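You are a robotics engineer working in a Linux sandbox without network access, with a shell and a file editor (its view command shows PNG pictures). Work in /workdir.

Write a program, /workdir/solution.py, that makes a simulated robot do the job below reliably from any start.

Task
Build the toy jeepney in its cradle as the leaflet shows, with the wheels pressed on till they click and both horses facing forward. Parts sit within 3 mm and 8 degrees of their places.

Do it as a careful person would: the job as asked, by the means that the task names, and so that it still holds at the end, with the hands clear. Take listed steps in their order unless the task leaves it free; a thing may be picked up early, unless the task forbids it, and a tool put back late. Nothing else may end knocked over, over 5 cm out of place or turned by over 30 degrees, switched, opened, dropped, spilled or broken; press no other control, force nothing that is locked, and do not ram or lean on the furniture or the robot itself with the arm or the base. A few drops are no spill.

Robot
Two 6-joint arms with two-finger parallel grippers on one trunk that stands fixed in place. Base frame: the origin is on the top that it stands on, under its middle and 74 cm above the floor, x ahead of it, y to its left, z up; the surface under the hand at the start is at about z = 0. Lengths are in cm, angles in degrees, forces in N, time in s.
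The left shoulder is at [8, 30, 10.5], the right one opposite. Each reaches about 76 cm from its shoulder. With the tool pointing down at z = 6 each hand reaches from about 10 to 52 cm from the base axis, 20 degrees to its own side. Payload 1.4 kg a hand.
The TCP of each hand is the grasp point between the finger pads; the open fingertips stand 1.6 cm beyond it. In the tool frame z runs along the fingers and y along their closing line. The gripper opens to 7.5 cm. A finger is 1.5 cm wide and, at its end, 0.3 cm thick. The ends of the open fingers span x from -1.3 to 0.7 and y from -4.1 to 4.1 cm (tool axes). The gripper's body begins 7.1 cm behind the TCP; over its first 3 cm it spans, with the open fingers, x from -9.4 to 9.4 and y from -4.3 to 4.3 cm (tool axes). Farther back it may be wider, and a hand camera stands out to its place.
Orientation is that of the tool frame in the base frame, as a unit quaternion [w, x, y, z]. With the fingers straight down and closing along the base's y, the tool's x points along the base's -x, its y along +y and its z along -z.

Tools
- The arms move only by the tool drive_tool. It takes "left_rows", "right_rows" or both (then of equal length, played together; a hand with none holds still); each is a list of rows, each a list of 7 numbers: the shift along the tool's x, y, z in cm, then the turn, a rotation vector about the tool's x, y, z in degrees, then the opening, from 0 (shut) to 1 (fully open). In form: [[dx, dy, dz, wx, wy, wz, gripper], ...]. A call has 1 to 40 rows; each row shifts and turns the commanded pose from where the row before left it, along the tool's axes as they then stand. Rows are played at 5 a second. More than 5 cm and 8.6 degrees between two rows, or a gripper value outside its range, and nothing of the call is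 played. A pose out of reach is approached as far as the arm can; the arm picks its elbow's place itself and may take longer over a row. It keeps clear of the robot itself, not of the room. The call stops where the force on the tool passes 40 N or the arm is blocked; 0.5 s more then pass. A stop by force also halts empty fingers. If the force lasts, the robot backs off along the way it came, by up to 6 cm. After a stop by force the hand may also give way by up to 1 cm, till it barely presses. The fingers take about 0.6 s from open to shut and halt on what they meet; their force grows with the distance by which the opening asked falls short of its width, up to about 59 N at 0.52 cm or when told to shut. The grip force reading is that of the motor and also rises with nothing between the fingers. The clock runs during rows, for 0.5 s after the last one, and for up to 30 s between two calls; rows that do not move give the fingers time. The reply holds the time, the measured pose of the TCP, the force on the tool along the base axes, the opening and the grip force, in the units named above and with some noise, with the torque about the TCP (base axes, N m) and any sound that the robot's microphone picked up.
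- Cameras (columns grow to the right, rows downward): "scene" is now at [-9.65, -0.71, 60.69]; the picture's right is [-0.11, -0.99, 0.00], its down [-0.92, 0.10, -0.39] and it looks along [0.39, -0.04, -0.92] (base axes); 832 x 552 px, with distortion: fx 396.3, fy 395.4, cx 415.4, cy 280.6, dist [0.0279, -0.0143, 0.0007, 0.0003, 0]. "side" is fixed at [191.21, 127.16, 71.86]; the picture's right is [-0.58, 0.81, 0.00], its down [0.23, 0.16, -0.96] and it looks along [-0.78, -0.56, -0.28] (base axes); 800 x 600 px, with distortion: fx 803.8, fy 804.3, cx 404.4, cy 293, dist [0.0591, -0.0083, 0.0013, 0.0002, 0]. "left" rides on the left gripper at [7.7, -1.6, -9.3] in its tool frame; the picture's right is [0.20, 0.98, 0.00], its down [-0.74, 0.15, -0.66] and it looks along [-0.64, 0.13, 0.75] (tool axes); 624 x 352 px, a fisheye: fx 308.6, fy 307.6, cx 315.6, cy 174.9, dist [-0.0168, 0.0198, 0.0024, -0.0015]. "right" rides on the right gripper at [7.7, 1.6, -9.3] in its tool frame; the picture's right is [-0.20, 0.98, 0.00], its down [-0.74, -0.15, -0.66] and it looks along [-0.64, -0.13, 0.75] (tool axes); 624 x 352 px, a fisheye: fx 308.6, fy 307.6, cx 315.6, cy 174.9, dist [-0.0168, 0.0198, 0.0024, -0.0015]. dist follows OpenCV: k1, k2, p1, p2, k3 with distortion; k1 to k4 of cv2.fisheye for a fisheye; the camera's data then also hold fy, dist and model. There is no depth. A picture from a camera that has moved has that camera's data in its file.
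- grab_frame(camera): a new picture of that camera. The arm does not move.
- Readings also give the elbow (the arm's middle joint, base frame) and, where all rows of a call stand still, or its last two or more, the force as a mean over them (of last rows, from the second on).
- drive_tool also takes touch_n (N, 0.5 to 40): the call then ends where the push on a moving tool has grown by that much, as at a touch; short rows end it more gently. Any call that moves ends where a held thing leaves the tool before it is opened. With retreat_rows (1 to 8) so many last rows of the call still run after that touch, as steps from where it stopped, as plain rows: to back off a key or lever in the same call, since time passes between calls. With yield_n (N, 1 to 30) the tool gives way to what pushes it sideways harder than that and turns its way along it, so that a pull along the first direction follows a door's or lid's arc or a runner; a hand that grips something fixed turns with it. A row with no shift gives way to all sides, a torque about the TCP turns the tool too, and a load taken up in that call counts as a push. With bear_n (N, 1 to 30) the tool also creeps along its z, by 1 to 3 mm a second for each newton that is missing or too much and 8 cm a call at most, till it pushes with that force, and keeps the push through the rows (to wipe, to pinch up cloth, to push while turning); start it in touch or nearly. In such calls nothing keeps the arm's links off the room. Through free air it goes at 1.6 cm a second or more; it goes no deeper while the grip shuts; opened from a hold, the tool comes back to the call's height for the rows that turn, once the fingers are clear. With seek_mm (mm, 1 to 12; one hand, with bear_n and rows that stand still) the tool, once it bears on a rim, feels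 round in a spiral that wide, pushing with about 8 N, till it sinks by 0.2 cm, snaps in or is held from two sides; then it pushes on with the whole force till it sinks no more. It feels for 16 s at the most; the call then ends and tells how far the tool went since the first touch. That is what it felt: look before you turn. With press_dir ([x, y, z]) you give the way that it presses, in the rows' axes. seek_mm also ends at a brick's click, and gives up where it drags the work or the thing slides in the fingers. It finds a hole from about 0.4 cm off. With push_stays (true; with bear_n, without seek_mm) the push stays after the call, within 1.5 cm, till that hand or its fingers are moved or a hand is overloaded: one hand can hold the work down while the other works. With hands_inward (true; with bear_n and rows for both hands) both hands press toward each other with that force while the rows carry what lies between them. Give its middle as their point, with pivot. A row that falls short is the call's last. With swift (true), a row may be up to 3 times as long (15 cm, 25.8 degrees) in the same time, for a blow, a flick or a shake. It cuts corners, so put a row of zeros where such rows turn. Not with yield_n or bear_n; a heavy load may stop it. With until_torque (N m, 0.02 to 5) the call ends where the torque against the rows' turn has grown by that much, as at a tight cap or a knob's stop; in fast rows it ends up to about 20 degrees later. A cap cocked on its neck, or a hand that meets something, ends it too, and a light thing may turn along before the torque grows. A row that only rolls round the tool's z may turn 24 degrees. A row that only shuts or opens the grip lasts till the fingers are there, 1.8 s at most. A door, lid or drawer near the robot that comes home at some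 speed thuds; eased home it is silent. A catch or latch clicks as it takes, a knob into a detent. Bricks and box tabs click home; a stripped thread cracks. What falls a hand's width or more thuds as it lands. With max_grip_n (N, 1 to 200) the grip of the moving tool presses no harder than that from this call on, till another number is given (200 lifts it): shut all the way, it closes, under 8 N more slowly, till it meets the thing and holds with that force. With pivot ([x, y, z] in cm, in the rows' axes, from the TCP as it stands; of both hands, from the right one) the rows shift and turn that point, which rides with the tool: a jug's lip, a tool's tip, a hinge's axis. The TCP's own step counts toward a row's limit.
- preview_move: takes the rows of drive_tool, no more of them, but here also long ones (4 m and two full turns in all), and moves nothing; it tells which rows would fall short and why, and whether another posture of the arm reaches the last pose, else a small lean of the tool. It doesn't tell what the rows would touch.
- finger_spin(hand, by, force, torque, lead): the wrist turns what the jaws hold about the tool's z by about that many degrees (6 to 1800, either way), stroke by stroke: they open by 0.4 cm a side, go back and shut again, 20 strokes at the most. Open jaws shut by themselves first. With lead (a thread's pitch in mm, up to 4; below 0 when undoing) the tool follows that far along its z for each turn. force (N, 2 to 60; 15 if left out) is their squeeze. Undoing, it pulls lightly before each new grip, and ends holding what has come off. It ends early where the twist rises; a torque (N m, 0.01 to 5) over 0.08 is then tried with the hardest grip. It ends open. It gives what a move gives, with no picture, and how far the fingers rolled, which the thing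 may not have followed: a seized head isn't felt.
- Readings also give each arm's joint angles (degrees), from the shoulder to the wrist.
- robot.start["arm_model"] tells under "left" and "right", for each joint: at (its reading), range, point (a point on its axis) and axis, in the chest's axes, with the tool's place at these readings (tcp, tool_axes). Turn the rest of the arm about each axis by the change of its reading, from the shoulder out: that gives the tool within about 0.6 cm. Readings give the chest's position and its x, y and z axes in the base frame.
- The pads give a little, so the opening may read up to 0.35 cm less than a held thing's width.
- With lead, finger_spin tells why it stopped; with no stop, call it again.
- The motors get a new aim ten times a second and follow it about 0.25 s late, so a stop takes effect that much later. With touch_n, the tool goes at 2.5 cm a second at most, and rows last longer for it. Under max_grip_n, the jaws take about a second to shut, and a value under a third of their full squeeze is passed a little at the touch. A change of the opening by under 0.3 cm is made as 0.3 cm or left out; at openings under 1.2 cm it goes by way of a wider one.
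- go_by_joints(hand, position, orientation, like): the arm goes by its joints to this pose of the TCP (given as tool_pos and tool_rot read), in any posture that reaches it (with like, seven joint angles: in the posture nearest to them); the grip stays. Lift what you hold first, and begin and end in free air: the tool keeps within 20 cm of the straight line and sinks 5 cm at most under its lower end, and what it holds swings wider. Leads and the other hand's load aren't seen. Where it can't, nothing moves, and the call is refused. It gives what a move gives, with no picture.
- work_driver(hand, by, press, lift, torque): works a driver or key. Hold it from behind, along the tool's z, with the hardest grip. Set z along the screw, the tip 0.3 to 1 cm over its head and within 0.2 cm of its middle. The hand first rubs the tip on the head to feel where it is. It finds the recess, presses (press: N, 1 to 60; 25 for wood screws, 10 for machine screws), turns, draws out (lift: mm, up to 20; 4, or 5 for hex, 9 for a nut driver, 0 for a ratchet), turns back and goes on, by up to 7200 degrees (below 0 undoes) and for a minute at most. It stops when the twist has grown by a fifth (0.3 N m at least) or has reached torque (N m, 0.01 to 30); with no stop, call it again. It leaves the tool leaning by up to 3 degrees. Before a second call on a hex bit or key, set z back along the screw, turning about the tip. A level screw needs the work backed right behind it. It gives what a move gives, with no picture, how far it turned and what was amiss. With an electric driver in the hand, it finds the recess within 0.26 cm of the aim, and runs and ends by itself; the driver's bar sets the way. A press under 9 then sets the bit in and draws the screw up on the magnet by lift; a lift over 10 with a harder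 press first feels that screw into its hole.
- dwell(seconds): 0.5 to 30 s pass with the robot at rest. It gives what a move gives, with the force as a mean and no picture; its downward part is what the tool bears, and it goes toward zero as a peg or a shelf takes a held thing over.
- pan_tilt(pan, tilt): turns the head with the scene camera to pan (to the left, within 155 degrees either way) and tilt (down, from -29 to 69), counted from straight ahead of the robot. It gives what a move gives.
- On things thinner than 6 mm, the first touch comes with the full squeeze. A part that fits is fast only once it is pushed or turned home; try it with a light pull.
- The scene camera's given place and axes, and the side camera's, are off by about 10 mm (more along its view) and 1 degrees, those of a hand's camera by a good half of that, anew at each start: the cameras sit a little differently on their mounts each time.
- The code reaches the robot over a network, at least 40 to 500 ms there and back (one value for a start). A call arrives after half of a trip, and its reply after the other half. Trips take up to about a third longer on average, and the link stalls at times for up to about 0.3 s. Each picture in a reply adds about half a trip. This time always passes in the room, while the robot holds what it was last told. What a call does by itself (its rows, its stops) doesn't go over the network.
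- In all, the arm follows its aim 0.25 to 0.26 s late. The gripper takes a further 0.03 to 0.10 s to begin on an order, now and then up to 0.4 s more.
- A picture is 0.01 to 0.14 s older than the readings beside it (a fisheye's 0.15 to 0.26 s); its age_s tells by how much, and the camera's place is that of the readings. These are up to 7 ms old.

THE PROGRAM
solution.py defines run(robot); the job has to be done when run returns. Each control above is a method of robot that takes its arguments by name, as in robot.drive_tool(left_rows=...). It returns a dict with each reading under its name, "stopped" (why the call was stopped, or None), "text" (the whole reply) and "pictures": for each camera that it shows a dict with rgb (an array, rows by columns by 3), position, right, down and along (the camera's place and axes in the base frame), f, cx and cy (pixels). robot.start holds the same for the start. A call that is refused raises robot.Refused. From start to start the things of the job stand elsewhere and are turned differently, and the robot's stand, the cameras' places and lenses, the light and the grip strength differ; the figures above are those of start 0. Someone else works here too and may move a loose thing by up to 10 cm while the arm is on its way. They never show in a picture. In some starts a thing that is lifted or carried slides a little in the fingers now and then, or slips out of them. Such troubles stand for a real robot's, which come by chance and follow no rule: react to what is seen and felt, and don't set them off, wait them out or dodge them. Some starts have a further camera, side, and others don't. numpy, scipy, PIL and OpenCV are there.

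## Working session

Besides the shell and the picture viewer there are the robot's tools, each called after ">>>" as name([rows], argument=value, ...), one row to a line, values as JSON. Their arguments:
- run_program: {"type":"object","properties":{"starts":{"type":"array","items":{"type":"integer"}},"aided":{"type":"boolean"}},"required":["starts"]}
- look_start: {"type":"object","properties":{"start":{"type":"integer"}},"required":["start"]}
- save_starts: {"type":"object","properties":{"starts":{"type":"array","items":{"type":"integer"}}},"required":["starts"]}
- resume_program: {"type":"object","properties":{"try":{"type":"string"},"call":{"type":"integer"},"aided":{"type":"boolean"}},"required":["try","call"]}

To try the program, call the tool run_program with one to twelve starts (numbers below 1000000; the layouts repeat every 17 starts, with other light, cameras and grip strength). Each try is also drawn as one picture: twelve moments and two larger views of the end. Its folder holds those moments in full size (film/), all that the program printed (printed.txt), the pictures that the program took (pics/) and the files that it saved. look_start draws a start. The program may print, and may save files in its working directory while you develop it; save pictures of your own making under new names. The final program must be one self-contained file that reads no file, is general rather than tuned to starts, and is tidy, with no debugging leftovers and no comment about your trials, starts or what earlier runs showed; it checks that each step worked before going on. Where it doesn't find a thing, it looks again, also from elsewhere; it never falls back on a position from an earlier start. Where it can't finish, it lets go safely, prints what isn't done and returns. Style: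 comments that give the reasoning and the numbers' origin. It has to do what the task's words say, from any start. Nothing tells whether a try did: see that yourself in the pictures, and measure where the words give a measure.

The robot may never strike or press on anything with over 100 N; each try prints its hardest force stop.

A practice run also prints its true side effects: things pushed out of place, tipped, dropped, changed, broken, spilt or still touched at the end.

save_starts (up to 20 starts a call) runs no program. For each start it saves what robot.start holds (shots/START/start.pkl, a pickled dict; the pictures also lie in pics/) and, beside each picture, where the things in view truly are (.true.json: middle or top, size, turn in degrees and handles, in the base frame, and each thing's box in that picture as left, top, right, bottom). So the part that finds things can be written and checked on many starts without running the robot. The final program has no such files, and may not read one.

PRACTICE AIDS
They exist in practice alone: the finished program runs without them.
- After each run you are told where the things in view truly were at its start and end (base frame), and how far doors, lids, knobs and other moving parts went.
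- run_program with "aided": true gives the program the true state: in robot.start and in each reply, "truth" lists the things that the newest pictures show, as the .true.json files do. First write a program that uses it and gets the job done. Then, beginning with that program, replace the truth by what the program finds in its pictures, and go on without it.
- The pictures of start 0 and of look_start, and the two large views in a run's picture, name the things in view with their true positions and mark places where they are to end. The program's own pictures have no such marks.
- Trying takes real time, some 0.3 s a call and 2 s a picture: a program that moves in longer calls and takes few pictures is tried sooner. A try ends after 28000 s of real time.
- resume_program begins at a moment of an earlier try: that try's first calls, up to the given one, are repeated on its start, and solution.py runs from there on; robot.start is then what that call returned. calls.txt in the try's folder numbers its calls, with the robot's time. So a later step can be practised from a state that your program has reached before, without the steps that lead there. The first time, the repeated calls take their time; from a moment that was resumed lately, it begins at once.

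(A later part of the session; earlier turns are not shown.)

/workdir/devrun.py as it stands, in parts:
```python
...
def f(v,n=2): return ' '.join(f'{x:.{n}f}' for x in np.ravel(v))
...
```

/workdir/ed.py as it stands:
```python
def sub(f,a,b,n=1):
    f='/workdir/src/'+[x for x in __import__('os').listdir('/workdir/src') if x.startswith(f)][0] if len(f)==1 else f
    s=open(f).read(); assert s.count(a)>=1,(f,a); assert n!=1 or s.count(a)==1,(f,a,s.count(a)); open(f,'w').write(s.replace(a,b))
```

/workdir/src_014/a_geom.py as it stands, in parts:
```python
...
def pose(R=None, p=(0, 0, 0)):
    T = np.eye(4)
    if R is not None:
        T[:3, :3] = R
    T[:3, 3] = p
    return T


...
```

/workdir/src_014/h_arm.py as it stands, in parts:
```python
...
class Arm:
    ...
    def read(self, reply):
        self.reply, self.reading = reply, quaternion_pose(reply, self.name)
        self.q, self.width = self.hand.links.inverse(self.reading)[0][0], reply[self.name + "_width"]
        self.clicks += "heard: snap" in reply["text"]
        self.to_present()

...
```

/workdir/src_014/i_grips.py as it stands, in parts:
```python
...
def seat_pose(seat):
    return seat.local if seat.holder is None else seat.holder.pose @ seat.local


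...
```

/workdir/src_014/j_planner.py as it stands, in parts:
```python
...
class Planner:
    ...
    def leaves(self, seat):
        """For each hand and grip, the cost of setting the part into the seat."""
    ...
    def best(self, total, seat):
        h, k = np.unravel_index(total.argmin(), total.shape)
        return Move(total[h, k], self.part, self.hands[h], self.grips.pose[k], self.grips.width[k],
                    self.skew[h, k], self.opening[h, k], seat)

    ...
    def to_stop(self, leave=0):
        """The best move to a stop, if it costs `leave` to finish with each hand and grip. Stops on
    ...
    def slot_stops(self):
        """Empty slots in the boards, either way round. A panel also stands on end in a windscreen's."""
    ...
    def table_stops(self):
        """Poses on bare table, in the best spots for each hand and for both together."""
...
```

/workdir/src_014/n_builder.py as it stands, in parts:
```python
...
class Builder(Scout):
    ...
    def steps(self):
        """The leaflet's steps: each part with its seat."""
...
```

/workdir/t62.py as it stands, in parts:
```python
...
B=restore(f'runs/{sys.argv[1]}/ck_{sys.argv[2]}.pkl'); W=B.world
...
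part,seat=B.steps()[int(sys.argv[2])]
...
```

```bash
cd /workdir; cat src/k_scout.py; cat devrun.py
```

```text
# ----------------------------------------------------------------------------------------------
# Looking for things.
# ----------------------------------------------------------------------------------------------
FOLDED = np.array([-20, 88, 79, 0]) * DEG       # shoulder to swing, with the hand high and near its foot
IN_SLOT = spread((0.08, 0.08, 0.02), (1, 1, 2))


class Scout:
    """The arms, all the things, and the ways of finding out where these are."""

    def __init__(self, robot):
        self.world = World(robot.start)
        self.arms = {hand: Arm(robot, self.world, hand) for hand in self.world.hands.values()}
        self.left, self.right = self.arms.values()
        self.chassis = self.world.add("chassis")
        self.boards = {side: self.world.add(name + " board") for side, name in ((1, "left"), (-1, "right"))}
        self.leaflet = self.world.add("leaflet")
        self.missing = {self.leaflet}       # not worth another search until they are needed
        self.loose = [self.world.add(kind) for kind in ("roof", "bonnet", "bench", "bench", "sign")]
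        self.roof, self.bonnet, *self.benches, self.sign = self.loose
        # The sign's slot in the right board is empty.
        self.stock = {side: [] for side in SIDES}
        for side, board in self.boards.items():
            for kind, T, _ in board_slots(side)[:5 if side > 0 else 4]:
                self.stock[side].append(self.world.add(kind))
                self.stock[side][-1].put(board, T, IN_SLOT)

    def survey(self):
        """The left camera sweeps the table from high up, and all things are sought in its pictures.
        The fingers show in them too, open and nearly shut, which tells how the camera sits."""
        world, shots = self.world, []
        for arm in (self.right, self.left):
            with contextlib.suppress(Setback):
                arm.travel(np.r_[arm.q[0], FOLDED, arm.q[5]])
        for slew in (78, 56, 34, 12, -10, -32, -54, -72):
            with contextlib.suppress(Setback):
                self.left.travel(np.array([slew, -18, 84, 80, 10, 95]) * DEG, OPEN if slew > 20 else 1.2)
            shots.append(self.left.shoot())
        for k in (2, 3, 1, 4):
            world.track(shots[k], self.left.hand)
        things = (self.chassis, *self.boards.values(), self.leaflet, *self.loose)
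        sure = {thing: self.find_in(shots, thing) > 0.5 for thing in things}
        sure[self.sign] &= any(world.read_sign(shot, self.sign) for shot in shots if self.sign.known)
        for arm in self.arms.values():
            arm.to_present()
            arm.hand.parking = self.parking(arm)
        for thing in things:
            if not sure[thing] and thing not in self.missing:
                with contextlib.suppress(Setback):
                    self.search(thing, () if thing.known else shots)
        if self.chassis.known and not self.leaflet.known:
            with contextlib.suppress(Setback):
                self.find_in([self.view(apply(self.chassis.pose, (15, 0, 10)))], self.leaflet)

    def parking(self, arm):
        """A folded posture, to which the arm can swing freely, that points away from all the work."""
        q = np.array([np.r_[slew, FOLDED, 0] for slew in np.arange(-135, 136, 15) * DEG])
        work = np.array([thing.pose[:3, 3] for thing in self.world.things if thing.known] +
                        [other.links.foot for other in self.arms if other is not arm.hand])
        away = cKDTree(work).query(arm.hand.links.forward(q)[0][:, :3, 3] * (1, 1, 0))[0]
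        clear, now = Space(self.world, arm.hand, OPEN).clearance(q), np.abs(q[:, 0] - arm.q[0]).argmin()
        tightest = np.array([clear[min(k, now):max(k, now) + 1].min() for k in range(len(q))])
        return q[np.argmax(np.minimum(away, 35) + 10 * tightest - np.abs(q[:, 0]))]

    def use(self, hand):
        """Gives the arm of that hand, with the other one out of its way."""
        for other in self.arms.values():
            if other.hand is not hand and np.abs(other.q - other.hand.parking).max() > 0.1:
                other.travel(other.hand.parking)
        return self.arms[hand]

    def find_in(self, shots, thing, near=None):
        """Seeks a thing afresh in these pictures, anywhere or near a place. Gives the score."""
        side = next((side for side, board in self.boards.items() if board is thing), 0)

        def where(place):
            if self.chassis.known:      # the boards flank it, and the leaflet stands behind it
                x, y, _ = apply(inv(self.chassis.pose), [*place, 0])
                if side * y < 0 or (thing is self.leaflet and np.hypot(x - 30, y) > 25):
                    return False
            return near is None or np.linalg.norm(place - near[:2]) < 16
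        # A board is sought together with its wheels and panel, which tell its ends apart.
        carried = [solid for part in self.world.things if part.holder is thing and part.kind in ("wheel", "panel")
                   for solid in moved(part.shape.solids, part.local)]
        rests = [resting(thing.kind, turn) for turn in [(0, 0, 0), *TUMBLED.get(thing.kind, ())]]
        score = self.world.find(thing, shots, rests, Shape(thing.shape.solids + carried), where)
        if score and thing is self.leaflet and self.chassis.known and (inv(self.chassis.pose) @ thing.pose)[0, 0] < 0.9:
            thing.local, score = None, 0        # it has to face the jeepney
        if score and thing in self.loose and self.may_lean(thing):
            thing.loosen(spread((0.3, 0.3, 0.5), (8, 8, 2)))
        if score:
            self.world.track_in(shots, thing)
        for arm in self.arms.values():
            arm.to_present()
        return score

    def may_lean(self, thing):
        """A thing that seems to touch another may lie on it."""
        skin = apply(thing.pose, thing.shape.skin)
        return gaps(skin, np.zeros(len(skin)), self.world.bodies([thing])).min() < 0.5

    def vantage(self, place, without=(), eyes=(), facing=None):
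        """An arm and a posture with a clear view of the place, from elsewhere than these `eyes`,
        and if possible of a face with the normal `facing`."""
        options, bodies = [], self.world.bodies(without)
        aim = np.array([0, -np.sin(12 * DEG), np.cos(12 * DEG)])      # the fingers fill the lower half
        for hand, arm in self.arms.items():
            slew = np.arctan2(*(place - hand.links.foot)[1::-1])
            q = np.array([(slew, 0, np.pi / 2, (90 - lean) * DEG, 0, roll * DEG)
                          for lean in (-25, -5, 15, 35, 55) for roll in (-100, -60, -25, 0, 25, 60, 100)])
            cameras = np.tile(hand.links.forward(q)[0] @ hand.camera.local, (4, 1, 1))
            distance, sight = np.repeat([20, 25, 32, 42], len(q)), cameras[:, :3, :3] @ aim
            cameras[:, :3, 3] = place - distance[:, None] * sight
            q, room = hand.postures(cameras @ inv(hand.camera.local))
            clear = Space(self.world, hand, OPEN, other_parked=True).clearance(q)
            hidden = cast([(shape, shift(-place) @ T) for shape, T in bodies], -sight)[0] < distance
            cost = distance / 8 + 5 * (1 + sight[:, 2]) + 0.4 * np.abs(q - arm.q).sum(1) + 20 * hidden
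            cost += sum(6 * ramp(sight @ unit(place - eye), 0.8, 1) for eye in eyes) + 2 * (arm is self.right)
            cost += 0 if facing is None else 10 * ramp(np.abs(sight @ facing), 0.65, 0.3)
            options += [(cost[k], len(options) + k, arm, q[k]) for k in np.flatnonzero((room > 0.05) & (clear > 2.5))]
        if not options:
            raise Setback("no view of the place")
        return min(options, key=lambda option: option[0])[2:]

    def view(self, place, without=(), eyes=(), facing=None):
        arm, q = self.vantage(place, without, eyes, facing)
        self.use(arm.hand).travel(q, None if arm.load else OPEN)
        return arm.shoot()

    def study(self, shot, *things):
        """Follows the things and what holds them; tells for each whether it is where it should be.
        The fingers and the jeepney so far serve as landmarks, the clearest first, as a scrap of an edge
        may be taken for its neighbour. Loose things close by are checked too: they may have been moved."""
        world, found = self.world, {}
        if shot.width > 0.3:        # shut fingers hide each other's edges
            world.track(shot, shot.hand)
        asked = [link for thing in things for link in thing.chain if link.known]
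        distance = {thing: np.linalg.norm(thing.pose[:3, 3] - shot.hand.camera.pose[:3, 3])
                    for thing in world.things if thing.known and thing not in asked}
        marks = [thing for thing in distance if self.chassis in thing.chain[:-1] and thing.kind != "horse" and distance[thing] < 28]
        for thing in sorted(marks + [self.chassis] * self.chassis.known, key=lambda thing: -world.clearness(shot, thing)):
            found[thing] = world.follow(shot, thing) if thing is self.chassis else world.track(shot, thing)
        for thing in asked:
            if thing not in found:
                found[thing] = world.follow(shot, thing)
        for thing in distance:
            if thing.holder is None and thing not in (self.leaflet, self.chassis) and distance[thing] < 35:
                thing.lost = world.follow(shot, thing) is False and distance[thing] < 28
        trace("look", self, shot, things, found)
        return found

    def look(self, arm, *things):
        return self.study(arm.shoot(), *things)

    def shown(self, shot, places):
        """Which of the places a picture shows, from near enough to find a small part there."""
        shot.hand.stand_at(shot.q, shot.width)
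        seen, scene = apply(inv(shot.hand.camera.pose), places), self.world.scene(shot.hand)
        self.arms[shot.hand].to_present()
        distance = np.linalg.norm(seen, axis=1)
        return shot.view.shows(shot.view.project(seen), 25) & (distance < 55) & (cast(scene, unit(seen))[0] > distance - 2)

    def keep_above(self, thing):
        """A lost thing may be anywhere within 10 cm. The arms rise above all that, and stay there."""
        top = 7.5 if thing in self.boards.values() else 4.5
        fence = [(Shape([rod((0, 0), thing.shape.radius + 10, 2, 0, top, ANY)]), shift(thing.pose[:3, 3] * (1, 1, 0)))]
        for hand, arm in self.arms.items():
            space = Space(self.world, hand, OPEN)
            q = np.array([arm.q, *space.exits(arm.q)])
            centres, radii = arm_balls(hand, q, OPEN)
            free = np.array([gaps(balls, radii, fence).min() > 1 for balls in centres])
            if not free[0] and (free & (space.clearance(q) > 1)).any():
                arm.travel(q[np.argmax(free & (space.clearance(q) > 1))])
        self.world.fenced_off = fence

    def search(self, thing, shots=()):
        """Seeks a thing that is lost, or not sure; `shots` have been searched for it in vain."""
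        thing.lost = True
        try:
            if thing.placed:
                self.keep_above(thing)
            if not any(self.spotted(shot, thing) for shot in self.sweep(thing, shots)):
                self.missing.add(thing)
        finally:
            self.world.fenced_off = []

    def sweep(self, thing, shots):
        """Pictures of where the thing was, from two sides, then of what none has shown, nearest first."""
        grid = np.array([(x, y, 1.5) for x in range(-25, 71, 6) for y in range(-45, 96, 6)])
        places = grid[self.world.on_table(grid, -12)]
        start = apply(thing.pose, thing.shape.centre) if thing.placed else places.mean(0)
        places = places[np.argsort(np.linalg.norm(places - start, axis=1))]
        unseen, eyes = np.ones(len(places), bool), []
        for shot in shots:
            unseen &= ~self.shown(shot, places)
        for k in range(16):
            place = start if k < 2 and thing.placed else places[unseen.argmax()]
            unseen &= np.linalg.norm(places - place, axis=1) > 1
            try:
                shot = self.view(place, eyes=eyes[-1:])
            except Setback:
                continue
            eyes.append(shot.hand.camera.pose[:3, 3])
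            unseen &= ~self.shown(shot, places)
            unseen |= not unseen.any()
            yield shot

    def spotted(self, shot, thing):
        """Whether the picture shows a lost thing: in its slot after all, or else somewhere else."""
        self.study(shot, *thing.chain[-2:-1])
        if thing.holder is not None:
            thing.lost = False
            if thing.known and self.world.follow(shot, thing):
                return True
        return bool(self.find_in([shot], thing)) and self.confirm(thing, shot)

    def confirm(self, thing, shot):
        """A find counts if it was seen well and whole, or else if a look from elsewhere bears it out.
        A sign has to be read: other yellow things look like it, and it may be upside down."""
        middle, eyes, is_sign = apply(thing.pose, thing.shape.centre), [shot.hand.camera.pose[:3, 3]], thing is self.sign
        corners = apply(inv(shot.hand.camera.pose) @ thing.pose, thing.shape.skin)
        whole = shot.view.shows(shot.view.project(corners), 10).all() and np.linalg.norm(middle - eyes[0]) < 30
        well_seen = whole and self.world.match(shot, thing).score > 0.62
        if well_seen and not self.may_lean(thing) and (not is_sign or self.world.read_sign(shot, thing)):
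            return True
        second = self.view(middle, [thing], eyes, thing.pose[:3, 0] if is_sign else None)
        as_expected = self.study(second, thing)[thing] and self.world.match(second, thing).score > 0.7
        if as_expected or self.find_in([second], thing, middle):
            well_seen &= bool(self.world.track(shot, thing))
            if is_sign and not any(self.world.read_sign(picture, thing) for picture in (second, shot)):
                thing.lost = not (well_seen and thing.pose[2, 2] > 0.8)
        for arm in self.arms.values():
            arm.to_present()
        return thing.known
"""Development harness: logging, overlays, checkpoints."""
import load,pickle,time,os,traceback
from load import *
class Rec:
    def __init__(s,robot): s.r=robot; s.start=robot.start; s.Refused=robot.Refused; s.n=0; s.t0=time.time(); s.limit=1e18; s.truth={}; s.clock=0; s.f=open('rec.pkl','wb'); s.note(robot.start); pickle.dump(('start',None,robot.start),s.f)
    def note(s,r):
        s.clock=r.get('clock',s.clock)
        if 'truth' in r: s.truth=r['truth']
    def __getattr__(s,k):
        if k.startswith('__'): raise AttributeError(k)
        def call(**a):
            if time.time()>s.limit or os.path.exists('/workdir/STOP'): raise TimeUp
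            r=getattr(s.r,k)(**a); s.n+=1; s.note(r); pickle.dump((k,a,r),s.f); s.f.flush(); return r
        return call
LOG=None; R=None
def log(*a): print(*a,file=LOG,flush=True)
def f(v,n=2): return ' '.join(f'{x:.{n}f}' for x in np.ravel(v))
def fT(T): d=untwist(T); return f(d[:3])+' | '+f(d[3:]/DEG,1)
TRK=[]; AT={}
def vs_truth(B,things):
    """believed minus true middle, in the chassis frame"""
    ch=[t for t in R.truth if 'chassis' in t['name']]
    if ch: R.ch=ch[0]
    if not things or 'ch' not in R.__dict__: return ''
    C=flat(*R.ch['centre'][:2],R.ch['yaw']*DEG); th=things[0]; c=[t for t in R.truth if NAMES.get(t['name'])==th.kind]
    if not c or not th.known: return ''
    p=apply(inv(B.chassis.pose)@th.pose,th.shape.centre)-(B.chassis.shape.centre[0],0,0); t=min(c,key=lambda t:np.linalg.norm(apply(inv(C),t['centre'])-p))
    return '|| true '+f(apply(inv(C),t['centre']),1)+f" yaw {t['yaw']-R.ch['yaw']:.0f} err "+f(p-apply(inv(C),t['centre']))+('' if R.ch['centre'][2]==3.8 else f" CHASSIS z {R.ch['centre'][2]}")
def hook(what,*a):
    t=f'{R.n:4d} {R.clock:6.1f} {(time.time()-R.t0)/60:5.1f}m'
    if what=='play':
        arm,rows,o=a; r=arm.reply; n=arm.name; extra=[l for l in r['text'].split('\n') if not l.startswith(('left','right','clock','chest','head','truth'))]
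        log(t,n[0],f'rows {len(rows)}',{k:v for k,v in o.items() if k!='press_dir'} or '','lag',fT(inv(arm.reading)@arm.command),'F',f(r[n+'_ft_force'],0),'w',arm.width,r['stopped'] or '',' '.join(extra)[:300])
    elif what=='track':
        W,shot,th,m,found=a
        if m.length: TRK.append(f"{getattr(th,'kind','hand')}{'' if found else '!'} {m.score:.2f}/{m.surprise:.1f}/{m.length:.0f}")
    elif what=='look':
        B,shot,things,found=a; log(t,'  look',', '.join(TRK),vs_truth(B,things)); TRK.clear()
        pickle.dump((shot.view.image.clip(0,255).astype(np.uint8),shot.hand.lens,[(sh.solids,T) for sh,T in B.world.scene(shot.hand)]),open(f'o{R.n:04d}.pkl','wb'))
    elif what=='fit':
        W,shot,th,m,place=a; log(t,'  fit',th.kind,f(m.lying[:2,3],0),f'{yaw_of(m.lying)/DEG:.0f} {m.score:.2f}/{m.evidence:.1f}')
    elif what=='move':
        B,m=a; TRK.clear(); log(t,'MOVE',m.part.kind,m.hand.name,f'cost {m.cost:.1f}','grip',fT(m.grip),'skew',f(rotvec(m.skew[:3,:3])/DEG,0),'to',getattr(m.seat and m.seat.holder,'kind','table'))
    elif what=='gripped':
        B,arm,m=a; log(t,'  gripped',arm.width,'of',m.width,'off',fT(inv(m.part.pose@m.grip@m.skew)@arm.hand.pose))
    elif what in('seated','hover','peck'):
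        B,arm,seat=a; log(t,'  '+what,fT(inv(seat_pose(seat))@arm.load.pose),*(['aim',f(B.aside@seat_pose(seat)[:3,:3])] if what=='peck' else []),'in hand',fT(arm.load.local))
    elif what=='step':
        B,k=a; save(B,k)
        if k in AT: AT[k](B)
    elif what=='left':
        B,part,seat=a; log(t,'  LEFT',part.kind,fT(inv(seat_pose(seat))@part.pose))
    else: log(t,'  ',what,*[x if isinstance(x,(str,int)) else f(x) for x in a if isinstance(x,(str,int,float,np.ndarray))])
def begin(robot):
    global LOG,R
    LOG=open('log.txt','w'); R=Rec(robot); TR['hook']=hook; return R
def save(B,name):
    for a in B.arms.values(): a.robot=None; a.reply={k:v for k,v in a.reply.items() if k not in('pictures','truth')}
    pickle.dump((B,R.n),open(f'ck_{name}.pkl','wb')); log('CHECKPOINT',name,'call',R.n)
    for a in B.arms.values(): a.robot=R
def restore(path):
    B,R.n=pickle.load(open(path,'rb'))
    for a in B.arms.values(): a.robot=R
    return B
class TimeUp(BaseException): pass
def main(robot,order=None,minutes=1e9):
    R=begin(robot); R.limit=time.time()+60*minutes
    try:
        if order is None: load.run(R)
        else: B=Builder(R); B.survey(); steps=B.steps()
        for k in order or ():
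            if callable(k): k(B); continue
            part,seat=steps[k]; save(B,k)
            try: B.mount(part,seat)
            except Exception as e:
                log(traceback.format_exc()); print(k,part.kind,repr(e))
                if not isinstance(e,Setback) or any(a.load for a in B.arms.values()): break
    except TimeUp: print('time up')
    except Exception: log(traceback.format_exc()); print(traceback.format_exc())
    log('END real',time.time()-R.t0,'cpu',time.process_time())
_route=Space.route
def _dbg(S,a,b,*x):
    r=_route(S,a,b,*x)
    if r is None:
        log('NOWAY',S.hand.name,a/DEG,b/DEG,'clear',S.clearance(np.array([a,b])),'room',S.hand.links.room(np.array([a,b]))/DEG,'\n exits',S.clearance(np.array(S.exits(a))),S.clearance(np.array(S.exits(b))),S.hand.pose_at(a)[:3,3],S.hand.pose_at(b)[:3,3])
        c,rad=arm_balls(S.hand,np.array([a,b]),S.width,S.load)
        for sh,T in S.bodies:
            g=[gaps(x,rad,[(sh,T)]) for x in c]
            if min(map(min,g))<1: log('   near',[k for k,v in SHAPES.items() if v is sh],[f'{x.min():.2f} ball {x.argmin()}/{len(x)}' for x in g])
    return r
Space.route=_dbg
```

```bash
cd /workdir; cat t62.py; cat t63.py | head -40; cat texts.py; cat ev.sh seg.sh; cat src/f_world.py
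```

```text
from devrun import *
import devrun
class N: pass
devrun.R=N()
B=restore(f'runs/{sys.argv[1]}/ck_{sys.argv[2]}.pkl'); W=B.world
for t in W.things: print(t.kind,t.known,getattr(t.holder,'kind',None),f(t.pose[:3,3],1),f'{yaw_of(t.pose)/DEG:.0f}') if t.placed and t.holder is None else 0
for H in W.hands.values(): print(H.name,H.links.foot,H.parking/DEG)
part,seat=B.steps()[int(sys.argv[2])]
P=Planner(W,part); L=P.leaves(seat); print('take',P.take.min(1),'leave',L.min(1),'direct',(P.take+L).min(1)); m=P.next_move(seat); print(m.cost)
exec(open('t62.py').read().split('for t in W.things')[0])
part,seat=B.steps()[int(sys.argv[2])]
P=Planner(W,part); S=P.spaces[1]; H=S.hand
X=seat_pose(seat)@P.grips.pose; q,room=H.postures(X)
for k in np.flatnonzero((room>0)&(X[:,2,2]<-.8)):
    out=[]
    for back in (0,4.5):
        qq=H.postures(X[k:k+1]@shift(0,0,-back))[0]
        c,rad=arm_balls(H,qq,4.56); g=[(gaps(c[0],rad,[b]),[n for n,v in list(SHAPES.items())+[('wall',WALL_BEHIND),('pole',POLE)] if v is b[0]]) for b in S.bodies]; gg,n=min(g,key=lambda x:x[0].min())
        out.append(f'{gg.min():.2f} {n} ball {gg.argmin()}/{len(gg)} {c[0,gg.argmin()]} clr {S.clearance(qq)[0]:.2f}')
    print(f(q[k]/DEG,0),*out)
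import glob,re,collections,pickle,sys
C=collections.defaultdict(list)
for d in sorted(glob.glob(f'runs/{sys.argv[1]}_*')):
    fh=open(d+'/rec.pkl','rb'); n=0
    while True:
        try: k,a,r=pickle.load(fh)
        except Exception: break
        if k=='drive_tool':
            for l in r['text'].split('\n'):
                if not l.startswith(('right_','truth','chest','head','left_','clock','left joints','right joints')):
                    C[re.sub(r'-?[\d.]+','#',l)[:210]].append(f'{d[-2:]}:{n}')
        n+=1
for k,v in sorted(C.items(),key=lambda kv:-len(kv[1])): print(len(v),k,'|',' '.join(v[:8]))
grep -E "MOVE|SETBACK|CHECKP|   drag|NOWAY|stopped in|END|Error" $(ls -d runs/*$1)/log.txt | sed -E 's/ +/ /g; s/grip (-?[0-9.]+ ){3}\|/g/; s/CHECKPOINT/CK/; s/ call.*//; s/ [0-9.]+m / /' | awk '/^CK/{printf "[%s]",$2; next}{print}' | cut -c1-150
# seg.sh RUN from to : condensed log
awk -v a=$2 -v b=$3 '$1+0>=a && $1+0<=b' $(ls -d runs/*$1)/log.txt | grep -v -E "   fit|corners" | sed -E 's/ +/ /g; s/ [0-9.]+ [0-9.]+m / /; s/in hand.*//; s/stops so far.*//; s/ w [0-9.]+//; s/look (.*)\|\|/look/' | cut -c1-${4:-130}


# ----------------------------------------------------------------------------------------------
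# The world: which things there are, finding them in pictures, and following them.
# ----------------------------------------------------------------------------------------------
Shot = collections.namedtuple("Shot", "hand q width view")

KEY_COLOUR = {"leaflet": PAPER, "chassis": BLACK, "left board": WOOD, "right board": WOOD, "roof": BLUE,
              "bonnet": RED, "bench": GREEN, "sign": CREAM, "wheel": BLACK, "panel": YELLOW, "windscreen": RED,
              "horse": CHROME}
LOOK_ALIKE_TURNED = ("bench", "sign", "panel", "windscreen")     # by half a turn about z
ON_TABLE = spread((2, 2, 0.03), (0.2, 0.2, 12))
MODEL_ERROR = np.diag(spread(0.015, 0.1) ** 2)      # what no number of pictures averages out
SIZE_ERROR = 0.04       # cm; blur swells or shrinks an outline, which passes for a change of distance
NUDGED = [spread((0.25, 0.25, 0.1), (1, 1, 2)), spread((1, 1, 0.3), (3, 3, 10))]
SLID = [spread((0.3, 0.02, 0.3), (0.5, 6, 0.5)), spread((0.8, 0.05, 0.8), (2, 20, 2))]
GOOD_SCORE = 0.35
# Plain shapes fit on scraps of other things, so they have to fit better to count as found.
SCORE_TO_FIND = collections.defaultdict(lambda: 0.42, sign=0.62, bench=0.5, leaflet=0.55)


def quaternion_pose(reading, name):
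    return pose(Rotation.from_quat(np.roll(reading[name + "_tool_rot"], -1)).as_matrix(), reading[name + "_tool_pos"])


class World:
    def __init__(self, start):
        self.belief, self.things, self.hands, self.fenced_off = Belief(), [], {}, []
        for name in ("left", "right"):
            hand = self.hands[name] = Hand(self.belief, start["arm_model"][name])
            picture = start["pictures"][name]
            axes = Rotation.from_matrix(np.c_[picture["right"], picture["down"], picture["along"]]).as_matrix()
            hand.name, hand.tints = name, []
            View(picture, hand.tints)
            hand.camera = Thing(self.belief, "camera")
            hand.camera.put(hand, inv(quaternion_pose(start, name)) @ pose(axes, picture["position"]), spread(0.5, 0.6))
        self.fixtures = [(POLE, np.eye(4))] + [(FOOT, shift(hand.links.foot)) for hand in self.hands.values()]

    def add(self, kind):
        self.things.append(Thing(self.belief, kind))
        return self.things[-1]

    def bodies(self, without=()):
        return self.fixtures + [(t.shape, t.pose) for t in self.things if t.known and t not in without]

    def obstacles(self, without=()):
        """A thing that is lost may well be about where it was, so that place is shunned too."""
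        things = [t for t in self.things if t.placed and not any(link in without for link in t.chain)]
        return self.fixtures + self.fenced_off + [(t.shape, t.pose) for t in things]

    def on_table(self, places, margin):
        """The table surely spans the outline round all that stands on it."""
        corners = np.vstack([apply(T, shape.skin) for shape, T in self.bodies()])
        outline = cv2.convexHull(corners[corners[:, 2] < 1.5, :2].astype(np.float32))
        return np.array([cv2.pointPolygonTest(outline, (float(x), float(y)), True) > margin for x, y, _ in places])

    def scene(self, hand, without=()):
        """All that the hand's camera may see, in its frame."""
        to_camera, mount = inv(hand.camera.pose), inv(hand.camera.local)
        own = [(SLIDES, mount)] + [(hand.shape, mount)] * (hand not in without)
        return own + [(shape, to_camera @ T) for shape, T in self.bodies(without)]

    def match(self, shot, thing, more_doubt=0):
        shot.hand.stand_at(shot.q, shot.width)
        T, rows = self.belief.between(shot.hand.camera, thing)
        cov = self.belief.doubt(rows) + MODEL_ERROR + more_doubt
        sight = (thing.shape.centre - inv(T)[:3, 3]) * SIZE_ERROR / thing.shape.radius
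        cov[:3, :3] += np.outer(sight, sight)
        scene = [(thing.shape, T)] + self.scene(shot.hand, [thing])
        match = Match(shot.view, scene, cov)
        match.rows, match.cov, match.scene = rows, cov, scene
        return match

    def track(self, shot, thing, match=None):
        """Corrects the belief by this picture. True if the thing is where it should be, False if
        it is not, None if the picture can't tell."""
        match = match or self.match(shot, thing)
        found = bool(match.score > GOOD_SCORE and match.surprise < 6)
        trace("track", self, shot, thing, match, found)
        if found:
            self.belief.learn(match.rows, match.cov, match.step, match.info)
            return True
        # A board that has been moved still covers most of its old place; its long edges decide.
        if thing in self.hands.values() or not match.length:
            return None
        gone = match.length > 250 if thing.kind.endswith("board") else presence(shot.view, match.scene) < 0.5
        return False if gone else None

    def follow(self, shot, thing):
        """Tracks a thing that may have been nudged, or may have slid in the fingers. It takes a good
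        view to make out that the chassis has moved in its cradle."""
        match = self.match(shot, thing)
        if match.length > 250 * (thing.kind == "chassis") and (match.score < 0.55 or match.surprise > 4):
            sigmas = SLID if isinstance(thing.holder, Hand) else NUDGED
            if thing.kind.endswith("board"):        # it stays level
                sigmas = [sigma * (1, 1, 0, 0, 0, 1) for sigma in sigmas]
            score, k = max((self.match(shot, thing, thing.noise(sigma)).score, k) for k, sigma in enumerate(sigmas))
            if score > max(0.45, match.score + (0.12 if match.surprise < 4 else -0.02)):
                thing.loosen(sigmas[k])
                match = None
        return self.track(shot, thing, match)

    def clearness(self, shot, thing):
        """The length (px) of the thing's edges that the picture should show."""
        shot.hand.stand_at(shot.q, shot.width)
        scene = [(thing.shape, inv(shot.hand.camera.pose) @ thing.pose)] + self.scene(shot.hand, [thing])
        return Edges(shot.view, scene, 3, most=60).length

    def track_in(self, shots, thing):
        """Tracks a thing through the clearest of these pictures."""
        for shot in sorted(shots, key=lambda shot: -self.clearness(shot, thing))[:4]:
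            self.track(shot, thing)

    def read_sign(self, shot, sign):
        """Whether the sign's word can be read; if it stands on its head, the belief is set right."""
        shot.hand.stand_at(shot.q, shot.width)
        upright, inverted = lettering(shot.view, inv(shot.hand.camera.pose) @ sign.pose)
        legible = max(upright, inverted) > 0.62 and abs(upright - inverted) > 0.1
        trace("read", upright, inverted)
        if legible and inverted > upright:
            sign.turn(pose(rot([np.pi, 0, 0]), 2 * sign.shape.centre))
        return legible

    def blobs(self, shot, thing):
        """Patches of the thing's colour that nothing known accounts for: (merit, place on the table)."""
        hand, view, stride = shot.hand, shot.view, 2
        hand.stand_at(shot.q, shot.width)
        camera, classes = hand.camera.pose, view.classes[0][::stride, ::stride]
        colour = KEY_COLOUR[thing.kind]
        mask = classes[..., TABLE] < 100 if colour == CHROME else classes[..., colour] > 150
        if colour in (YELLOW, CREAM):
            mask &= classes[..., colour] > classes[..., WOOD]
        pixels = np.c_[columns, rows] * stride
        rays = view.rays(pixels)
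        down = -(rays @ camera[2, :3])
        distance = (camera[2, 3] - thing.shape.centre[2]) / np.maximum(down, 1e-3)
        places = apply(camera, rays * distance[:, None])
        keep = np.flatnonzero(view.shows(pixels) & (np.linalg.norm(places[:, :2] - (25, 20), axis=1) < 85))
        expected = cast(self.scene(hand, [thing]), rays[keep])[2]
        taken = keep[(expected != TABLE) & ((expected != WOOD) | (colour in (WOOD, CHROME)))]
        known = np.zeros(mask.shape, np.uint8)      # with a rim, since known things are a little off
        known[rows[taken], columns[taken]] = 1
        keep = keep[cv2.dilate(known, np.ones((3, 3)))[rows[keep], columns[keep]] == 0]
        mask = np.zeros(mask.shape, np.uint8)
        mask[rows[keep], columns[keep]] = 1
        labels = cv2.connectedComponents(cv2.dilate(mask, np.ones((3, 3))))[1][rows[keep], columns[keep]]
        sides = np.sort(thing.shape.hi.max(0) - thing.shape.lo.min(0))
        for label in np.flatnonzero(np.bincount(labels) > 5):
            i = keep[labels == label]
            share = (distance[i] ** 2).sum() * (stride / view.focal[0]) ** 2 / (sides[1] * sides[2])
            if 0.08 < share < 2.5:
                yield np.sqrt(len(i)) * min(share, 0.8, 0.8 / share), np.median(places[i, :2], axis=0)

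    def fit_at(self, shot, thing, shape, place, rests):
        """The best match for a thing that lies near `place` in one of these ways, turned anyhow."""
        shot.hand.stand_at(shot.q, shot.width)
        others, rng, tries = self.scene(shot.hand, [thing]), np.random.default_rng(0), []
        (camera, by_camera), loose = shot.hand.camera.locate(), max(0.8, shape.radius / 5)
        for rest in rests:
            half_turn = thing.kind in LOOK_ALIKE_TURNED and rest[2, 2] > 0.9
            for yaw in np.arange(0, 180 if half_turn else 360, 30) * DEG:
                T = flat(*place, yaw) @ rest
                own = adjoint(pose(T[:3, :3].T))
                cov = own @ np.diag(spread((loose, loose, 0.1), (1, 1, 12)) ** 2) @ own.T
                cov += self.belief.doubt(adjoint(inv(T) @ camera) @ by_camera)
                step, merit, _ = rough_step(shot.view, [(shape, inv(camera) @ T)] + others, cov, rng)
                tries.append((merit, inv(camera) @ T @ twist(step), cov, rest))
        matches = []
        for _, T, cov, rest in sorted(tries, key=lambda t: -t[0])[:4]:
            match = Match(shot.view, [(shape, T)] + others, cov / 3)
            T = camera @ match.pose @ inv(rest)
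            eye, middle = camera[:3, 3], camera[:3] @ match.pose @ [*shape.centre, 1]
            middle = eye + (middle - eye) * (eye[2] - apply(rest, shape.centre)[2]) / (eye[2] - middle[2])
            match.shot, match.lying = shot, flat(*middle[:2], yaw_of(T)) @ rest
            matches.append(match)
        return max(matches, key=lambda match: match.evidence)

    def find(self, thing, shots, rests, shape=None, where=None):
        """Searches the pictures for a thing that lies on the table, at places that `where` allows.
        Gives the score of the find, or 0."""
        thing.lost = True
        blobs = [(merit, k, place) for k, shot in enumerate(shots) for merit, place in self.blobs(shot, thing)
                 if where is None or where(place)]
        matches = []
        for _, k, place in sorted(blobs, key=lambda blob: -blob[0])[:8]:
            matches.append(self.fit_at(shots[k], thing, shape or thing.shape, place, rests))
            trace("fit", self, shots[k], thing, matches[-1], place)
            if sum(match.score > 0.5 for match in matches) > 1:
                break
        matches = [match for match in matches if match.score > SCORE_TO_FIND[thing.kind] and match.evidence > 1]
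        best = max(matches, key=lambda match: match.evidence, default=None)
        if best is None:
            return 0
        thing.put(None, best.lying, ON_TABLE)
        best.shot.hand.stand_at(best.shot.q, best.shot.width)
        T, rows = self.belief.between(best.shot.hand.camera, thing)
        cov, info = self.belief.doubt(rows) + MODEL_ERROR, best.info / 4
        step = np.linalg.solve(np.linalg.inv(cov) + info, info @ untwist(inv(T) @ best.pose))
        self.belief.learn(rows, cov, step, info)
        return best.score
```

```bash
cd /workdir; export OMP_NUM_THREADS=1 OPENBLAS_NUM_THREADS=1; cat > e1.py <<'EOF'
from ed import sub
sub('j','''    def to_stop(self, leave=0):
        """The best move to a stop, if it costs `leave` to finish with each hand and grip. Stops on
        the table are first rated as if it were bare, and in full only once they seem best."""
        stops = self.slot_stops() + self.table_stops() if np.isfinite(self.take.min()) else []
        if not stops:
            return self.best(self.take + np.inf, None)
''','''    def to_stop(self, leave=0):
        """The best move to a stop, if it costs `leave` to finish with each hand and grip."""
        move = self.best(self.take + np.inf, None)
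        for crowded in (False, True):
            if np.isinf(move.cost) and np.isfinite(self.take.min()):
                move = self.to_one_of(self.slot_stops() + self.table_stops(crowded), leave)
        return move

    def to_one_of(self, stops, leave):
        """Stops on the table are first rated as if it were bare, and in full only once they seem best."""
        if not stops:
            return self.best(self.take + np.inf, None)
''')
sub('j','''    def table_stops(self):
        """Poses on bare table, in the best spots for each hand and for both together."""
        world, bodies, kind = self.world, self.world.bodies([self.part]), self.part.kind
        spots = np.array([(x, y, 1.0) for x in np.arange(-30, 70, 3) for y in np.arange(-50, 100, 3)])
''','''    def table_stops(self, crowded):
        """Poses on bare table, in the best spots for each hand and for both together. On a crowded
        table more spots are tried, and with less room round them."""
        world, bodies, kind = self.world, self.world.bodies([self.part]), self.part.kind
        spots = np.array([(x, y, 1.0) for x in np.arange(-30, 70, 2) for y in np.arange(-50, 100, 2)])
''')
sub('j','''        for weights, count in (((0.5, 0), 5), ((0.5, 0.5), 3)):''','''        for weights, count in (((0.5, 0), 5), ((0.5, 0.5), 16 if crowded else 3)):''')
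sub('j','''bodies).min() > 2
        poses''','''bodies).min() > (1 if crowded else 2)
        poses''')
EOF
python e1.py; (time python t62.py 014_start68 10) 2>&1 | tail -20 & (time python t62.py 014_start82 10) > /tmp/o82 2>&1; wait; tail -8 /tmp/o82
```

```text
chassis True None 29.1 -0.0 0.0 -43
left board True None 36.8 18.9 -0.0 -47
right board True None 15.1 -15.8 0.0 -40
leaflet True None 44.6 -23.1 -0.0 -42
roof True None -8.7 -25.7 -0.0 -147
sign True None 36.1 5.0 0.0 38
left [ 6. 30.  0.] [105. -20.  88.  79.   0.   0.]
right [  6. -30.   0.] [-90. -20.  88.  79.   0.   0.]
take [ inf 0.06] leave [0.24  inf] direct [inf inf]
6.150886601961028

real	0m2.083s
user	0m1.907s
sys	0m0.072s
left [ 6. 30.  0.] [ 90. -20.  88.  79.   0.   0.]
right [  6. -30.   0.] [-120.  -20.   88.   79.    0.    0.]
take [inf  0.] leave [0.24 2.  ] direct [inf  2.]
2.0000065890601353

real	0m2.057s
user	0m1.851s
sys	0m0.065s
```

```bash
cd /workdir; export OMP_NUM_THREADS=1 OPENBLAS_NUM_THREADS=1; cat > t65.py <<'EOF'
exec(open('t62.py').read().split('for t in W.things')[0])
part,seat=B.steps()[int(sys.argv[2])]
P=Planner(W,part); L=P.leaves(seat); L[1]=np.inf
t=time.time(); m=P.to_stop(L); print(m.cost,m.hand.name,m.seat and f(seat_pose(m.seat)[:3,3]),time.time()-t)
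EOF
python t65.py 014_start82 10; python t65.py 014_start68 10; bash ev.sh 014_start82 | tail -12; python texts.py 014 | cut -c1-330
```

```text
6.638934569353168 right 21.99 23.97 0.00 0.7729980945587158
6.150886601961028 right 5.97 10.01 0.00 0.31393003463745117
 168 384.1 MOVE bench right cost 0.8 g 180.0 0.0 -0.0 skew 0 0 0 to chassis
[6] 189 435.9 MOVE windscreen left cost 1.3 g 0.0 160.0 0.0 skew 0 0 0 to chassis
[7] 213 481.2 MOVE bonnet left cost 6.0 g 177.3 0.0 -31.3 skew 0 0 0 to table
 236 522.9 MOVE bonnet left cost 0.5 g 0.0 160.0 0.0 skew 0 0 0 to chassis
[8] 259 566.8 MOVE panel right cost 0.3 g 180.0 0.0 -0.0 skew 0 0 0 to chassis
[9] 282 626.5 MOVE panel left cost 0.5 g 0.0 160.0 0.0 skew 0 0 0 to chassis
[10] 304 662.3 MOVE roof right cost 2.0 g 180.0 0.0 -0.0 skew 0 0 0 to chassis
 315 686.0 SETBACK the roof sits in the fingers otherwise than planned
 315 686.0 SETBACK there is no way to bring the roof to its place
 315 686.0 SETBACK there is no way to bring the roof to its place
 315 686.0 SETBACK there is no way to bring the roof to its place
END real 3407.6965079307556 cpu 195.868695774
53 stops so far: #, the hardest at # N | 76:415 76:416 76:417 76:419 76:421 76:423 76:424 76:425
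48 heard: snap | 68:76 68:120 68:203 68:238 70:40 70:102 70:124 70:145
25 left hand out of reach, approached as far as the arm can: row # (row #: the arm would meet the other arm; short by # cm and # degrees) | 68:172 68:174 68:175 68:176 68:177 68:179 68:180 68:181
2 left hand out of reach, approached as far as the arm can: row # (row #: joint # at its end (# is at the shoulder); short by # cm and # degrees) | 68:219 71:335
2 left hand out of reach, approached as far as the arm can: row # (row #: the arm would meet the robot's body; short by # cm and # degrees) | 71:334 72:186
1 left hand out of reach, approached as far as the arm can: row # (row #: the arm is stretched; short by # cm and # degrees) | 71:183
1 stopped in row # (left hand): the held thing left the tool; the commanded pose is now the measured one | 71:300
1 stopped in row # (left hand): the force on the tool passed its limit at # N (the readings are from after the stop); the commanded pose is now the measured one | 76:415
1 heard: thud | 77:446
```

```bash
cd /workdir; grep -h "out of reach" runs/014_start{71,72}/log.txt runs/013_*/log.txt runs/012_*/log.txt | sed -E 's/ +/ /g; s/hand out of reach, approached as far as the arm can//' | cut -c1-220 | head -30; grep -h -A2 "out of reach" runs/014_start68/log.txt | sed -E 's/ +/ /g; s/hand out of reach, approached as far as the arm can//' | cut -c1-200 | sed -n '1,8p;50,70p'
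```

```text
 176 335.9 31.3m SETBACK out of reach
 227 482.2 39.8m SETBACK out of reach
 57 139.7 10.3m SETBACK out of reach
 305 689.1 51.0m SETBACK out of reach
 225 373.0 29.3m SETBACK out of reach
 230 480.3 34.1m SETBACK out of reach
 488 999.8 71.2m SETBACK out of reach
 67 110.2 9.5m SETBACK out of reach
 282 478.1 39.1m SETBACK out of reach
```

```bash
cd /workdir; bash ev.sh 014_start68 | head -30; bash seg.sh 014_start68 118 175 150 | grep -v " l rows" | head -50
```

```text
[0] 59 227.1 MOVE wheel left cost 0.5 g -127.3 127.3 0.0 skew 0 0 0 to chassis
[1] 79 258.6 MOVE wheel left cost 1.9 g -127.3 127.3 -0.0 skew 0 0 0 to chassis
 87 270.6 SETBACK the wheel sits in the fingers otherwise than planned
 87 270.6 MOVE wheel left cost 7.9 g 127.1 -127.1 0.5 skew 127 -127 0 to left board
 102 325.0 MOVE wheel left cost 5.5 g 110.4 -110.4 -29.6 skew 0 0 0 to chassis
[2] 171 529.4 MOVE wheel left cost 0.5 g -127.3 127.3 0.0 skew 0 0 0 to chassis
 183 544.1 SETBACK something is in the way of the wheel
 183 544.1 MOVE wheel left cost 4.5 g -127.3 127.3 0.0 skew 0 0 0 to chassis
[3] 206 577.5 MOVE wheel left cost 2.9 g -127.3 127.3 0.0 skew 0 0 0 to chassis
 218 590.5 SETBACK something is in the way of the wheel
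 218 590.5 MOVE wheel left cost 6.7 g 121.9 -124.7 -27.0 skew 0 0 0 to chassis
[4] 241 623.3 MOVE bench left cost 2.7 g 0.0 160.0 0.0 skew 0 0 0 to chassis
 250 640.1 SETBACK the bench sits in the fingers otherwise than planned
 250 640.1 MOVE bench left cost 6.3 g -0.5 158.8 -0.2 skew -1 159 -0 to table
 260 675.9 MOVE bench right cost 1.0 g 180.0 0.0 -0.0 skew 0 0 0 to chassis
[5] 285 736.2 MOVE bench left cost 7.9 g 0.0 170.0 0.0 skew 16 0 -3 to chassis
[6] 310 788.5 MOVE windscreen left cost 0.7 g 127.3 127.3 -0.0 skew 0 0 0 to chassis
[7] 330 821.4 MOVE bonnet left cost 1.1 g 0.0 180.0 0.0 skew 0 0 0 to chassis
[8] 351 854.7 MOVE panel right cost 2.1 g 180.0 0.0 -0.0 skew 0 0 0 to chassis
 354 869.0 SETBACK the right board is not where it was
 359 890.4 MOVE panel right cost 2.4 g 179.3 0.0 -15.7 skew 0 0 0 to chassis
[9] 383 951.6 MOVE panel left cost 0.5 g 0.0 160.0 0.0 skew 0 0 0 to chassis
[10] 406 990.1 SETBACK there is no way to bring the roof to its place
 411 1013.6 SETBACK there is no way to bring the roof to its place
 415 1024.2 SETBACK there is no way to bring the roof to its place
END real 4351.497601747513 cpu 325.800428661
 118 peck -0.04 0.71 -0.05 | 0.3 -0.0 0.1 aim 0.00 0.00 0.00 
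 119 press 10 -0.24 0.91 -0.14 -0.24 0.34 1.63 0.44
 120 press 16 -0.73 1.42 -0.16 -0.15 0.65 1.51 1.05
 123 look hand 0.78/0.4/703, chassis 0.65/3.3/1399, wheel 1.01/1.2/184, wheel 0.93/1.6/120, sign 0.47/0.5/178 
 126 look hand 0.82/0.2/917 
 128 look left board 0.57/1.0/835, hand 0.69/0.3/897, chassis 0.63/1.7/968, wheel 0.69/0.6/291, left board 0.66/0.3/422, bonnet 0.74/0.9/200, sign 0.9
 130 look hand 0.72/0.3/916, chassis 0.62/1.4/973, wheel 0.70/0.6/284, bonnet 0.77/1.3/204, sign 0.94/0.5/33 
 132 look hand 0.77/0.3/910, chassis 0.71/0.9/607, wheel 0.94/1.0/124, wheel 0.96/0.6/57, sign 0.68/0.8/179 
 134 look left board 0.72/0.9/509, hand 0.76/0.2/894, chassis 0.58/0.6/998, wheel 0.68/0.7/142, left board 0.48/0.9/687, sign 0.56/0.4/102 
 136 look hand 0.78/0.2/889, chassis 0.74/0.6/918, wheel 0.93/0.9/99, sign 0.76/0.4/128 
 138 look left board 0.66/0.8/529, hand 0.70/0.4/861, chassis 0.58/1.5/578, left board 0.57/0.9/639, bench 0.82/1.2/414, sign 0.65/1.0/128 
 140 look hand 0.72/0.3/821, chassis 0.67/0.8/1399, wheel 0.61/0.6/335, wheel 0.64/1.5/228, sign 0.77/0.8/178 
 142 r rows 19 lag -0.25 -0.05 -0.07 | -0.1 -0.3 -0.1 F 1 -1 2 
 143 look hand 0.67/0.2/848, chassis 0.39/2.0/1250, right board 0.70/1.2/468 
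 144 r rows 19 lag -0.00 -0.01 -0.10 | -0.4 0.5 -0.6 F 0 2 -4 
 146 look hand 0.81/0.2/900, chassis 0.70/1.6/1714, wheel 1.05/0.8/103, right board 0.55/1.0/44, sign 0.58/0.3/95 
 148 look hand 0.87/0.3/891, bonnet 0.56/0.7/651 
 150 look hand 0.87/0.3/915, bonnet! 0.31/0.8/646 
 152 r rows 21 lag -0.19 0.07 -0.08 | 0.1 0.1 -0.2 F -1 1 2 
 153 look hand 0.65/0.3/863, chassis 0.48/1.6/1762 
 154 r rows 21 lag -0.05 -0.20 -0.01 | 0.1 -0.1 -0.4 F -0 -1 -0 
 155 look hand 0.75/0.6/766, chassis 0.68/0.8/258 
 156 r rows 40 lag 0.20 0.06 -0.15 | -0.1 -0.1 0.2 F -0 1 -1 
 157 r rows 2 lag 0.02 0.10 -0.11 | -0.1 -0.1 0.4 F 1 2 -3 
 159 look hand 0.49/0.4/860, chassis 0.57/0.8/649, sign 0.41/0.8/166 
 161 look left board 0.66/1.3/265, hand 0.65/0.3/852, chassis 0.53/0.9/831, left board 0.56/1.3/887, bench 0.82/0.8/259, bench 0.83/0.9/436, sign 0.66
 163 r rows 38 lag -0.07 -0.24 0.26 | 0.2 -0.3 -0.8 F -1 -0 2 
 164 look hand 0.61/0.5/855 
 165 r rows 37 lag -0.03 0.03 -0.14 | 0.0 -0.2 0.4 F 0 -2 3 
 167 look hand 0.45/0.3/874, chassis 0.61/0.8/999, wheel 0.63/2.0/296, sign 0.37/1.1/168 
 169 look hand 0.78/0.3/914, chassis 0.61/1.9/666, wheel 0.92/1.2/91, sign! 0.33/1.2/131 
 171 look hand 0.58/0.3/920, chassis 0.73/1.9/476 
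 171 MOVE wheel left cost 0.5 grip 0.00 0.05 0.90 | -127.3 127.3 0.0 skew 0 0 0 to chassis
 173 look true -8.2 -17.8 3.0 yaw 184 err -0.04 0.09 0.04
```

```bash
cd /workdir; export OMP_NUM_THREADS=1 OPENBLAS_NUM_THREADS=1; cat > t66.py <<'EOF'
exec(open('t62.py').read().split('for t in W.things')[0])
for t in W.things:
    if not t.known: print(t.kind,'lost',t.lost,t.placed and f(t.pose[:3,3],1), t in B.missing)
EOF
for k in 0 1 2 3; do echo ck $k; python t66.py 014_start68 $k; done; grep -n "look" runs/014_start68/log.txt | grep "!" | sed -E 's/ +/ /g' | cut -c1-220 | head -12; bash seg.sh 014_start68 1 59 170 | grep -v " [lr] rows" | head -30
```

```text
ck 0
ck 1
ck 2
left board lost True 36.4 19.0 -0.0 False
panel lost False 36.6 24.7 0.8 False
horse lost False 46.3 15.2 0.8 False
windscreen lost False 40.5 10.0 0.8 False
ck 3
left board lost True 36.8 18.8 0.0 True
panel lost False 37.0 24.4 0.8 False
horse lost False 46.8 15.1 0.8 False
windscreen lost False 41.1 9.8 0.8 False
47: 21 64.1 5.3m look hand 0.72/1.2/879, hand 0.92/0.4/824, hand 0.73/0.3/913, hand 0.88/0.5/817, chassis 0.71/0.8/897, chassis 0.65/1.2/725, chassis 0.71/0.4/603, chassis 0.72/0.9/572, left board 0.42/1.3/514, left boar
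56: 27 79.8 6.7m look hand 0.84/0.2/884, right board! 0.34/1.7/70 
63: 33 104.7 8.5m look hand 0.78/0.4/711, right board 0.59/1.1/681, sign! 0.27/0.9/96 
101: 51 202.1 16.5m look hand 0.75/0.2/606, chassis! 0.19/0.8/30 
134: 67 241.2 19.8m look hand 0.77/0.2/628, wheel 0.83/1.3/501, left board 0.69/0.9/954, bonnet! 0.34/0.6/54 || true -16.5 15.6 4.3 yaw -4 err 0.05 -0.04 -0.03
194: 110 339.9 29.4m look hand 0.62/0.3/612, chassis 0.47/0.9/642, wheel 0.48/0.8/394, wheel 0.95/1.6/429, left board! 0.25/3.1/620, sign 0.54/0.1/94 || true -7.9 15.0 4.0 yaw 174 err -0.06 -0.04 -0.04
249: 150 439.1 35.9m look hand 0.87/0.3/915, bonnet! 0.31/0.8/646 
274: 169 523.7 40.1m look hand 0.78/0.3/914, chassis 0.61/1.9/666, wheel 0.92/1.2/91, sign! 0.33/1.2/131 
399: 265 695.1 52.8m look hand 0.85/0.7/614, chassis 0.41/0.5/1022, wheel 0.37/1.3/438, wheel 0.40/0.6/178, wheel! 0.09/0.9/44, bench 0.56/0.9/311 || true -15.3 -8.7 1.1 yaw 115 err 0.09 -0.12 -0.05
401: 267 697.9 53.0m look hand 0.80/0.6/631, chassis 0.40/1.2/880, wheel 0.41/2.7/487, wheel! 0.05/0.4/60, wheel! 0.06/0.5/35, bench 0.63/2.9/342 || true -15.3 -8.7 1.1 yaw 115 err 0.09 -0.13 -0.06
408: 273 708.1 53.8m look hand 0.61/0.7/653, chassis 0.53/1.6/763, wheel 0.93/1.2/155, wheel 0.80/1.9/131, bench! 0.30/1.3/344, right board 0.56/1.6/536, sign 0.69/0.8/143 || true 5.9 -1.8 8.5 yaw 179 err -0.05 -0.03 -0.
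532: 354 869.0 64.4m look hand 0.79/0.3/609, chassis! 0.33/0.4/541, right board! 0.32/0.8/578, panel 0.67/1.3/278, roof 0.48/1.1/617 || true -3.4 -25.3 3.9 yaw 3 err 0.14 0.00 -0.00
 18 read
 18 read
 18 read
 18 read
 18 read
 18 read
 18 read
 18 read
 21 look hand 0.72/1.2/879, hand 0.92/0.4/824, hand 0.73/0.3/913, hand 0.88/0.5/817, chassis 0.71/0.8/897, chassis 0.65/1.2/725, chassis 0.71/0.4/603, chassis 0.72/0.9/57
 23 look hand 0.71/0.7/722 
 25 look roof 0.48/0.2/1185, hand 0.83/0.2/768, chassis 0.36/2.4/125, roof 0.41/1.8/1714, right board 0.44/4.1/177 
 27 look hand 0.84/0.2/884, right board! 0.34/1.7/70 
 30 look hand 0.78/0.7/878 
 33 look hand 0.78/0.4/711, right board 0.59/1.1/681, sign! 0.27/0.9/96 
 36 look true -10.3 -44.6 1.5 yaw -105 err -0.14 -0.06 0.04
 39 look roof 0.48/0.4/1308, roof 0.58/0.6/550, hand 0.70/0.3/910, chassis 0.58/1.0/754, right board 0.61/1.4/369 
 41 look hand 0.70/0.4/813, chassis 0.85/0.9/69, right board 0.69/1.4/479 
 43 look hand 0.71/0.4/753 
 46 look true 1.6 8.4 1.3 yaw -99 err -7.05 -30.85 0.00
 49 look hand 0.77/0.3/706, right board 0.55/1.3/534 
 51 look hand 0.75/0.2/606, chassis! 0.19/0.8/30 
 53 look hand 0.89/0.2/768, right board 0.42/2.0/388 
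 55 look hand 0.59/0.4/846, chassis 0.69/1.0/1540, left board 0.76/0.5/59 
 57 look hand 0.72/0.1/814, chassis 0.50/0.8/1068, left board 0.64/0.8/99 
 57 read
 59 look true 1.6 8.4 1.3 yaw -99 err 0.02 -0.06 -0.03
 59 read
 59 MOVE wheel left cost 0.5 grip 0.00 0.05 0.90 | -127.3 127.3 0.0 skew 0 0 0 to chassis
```

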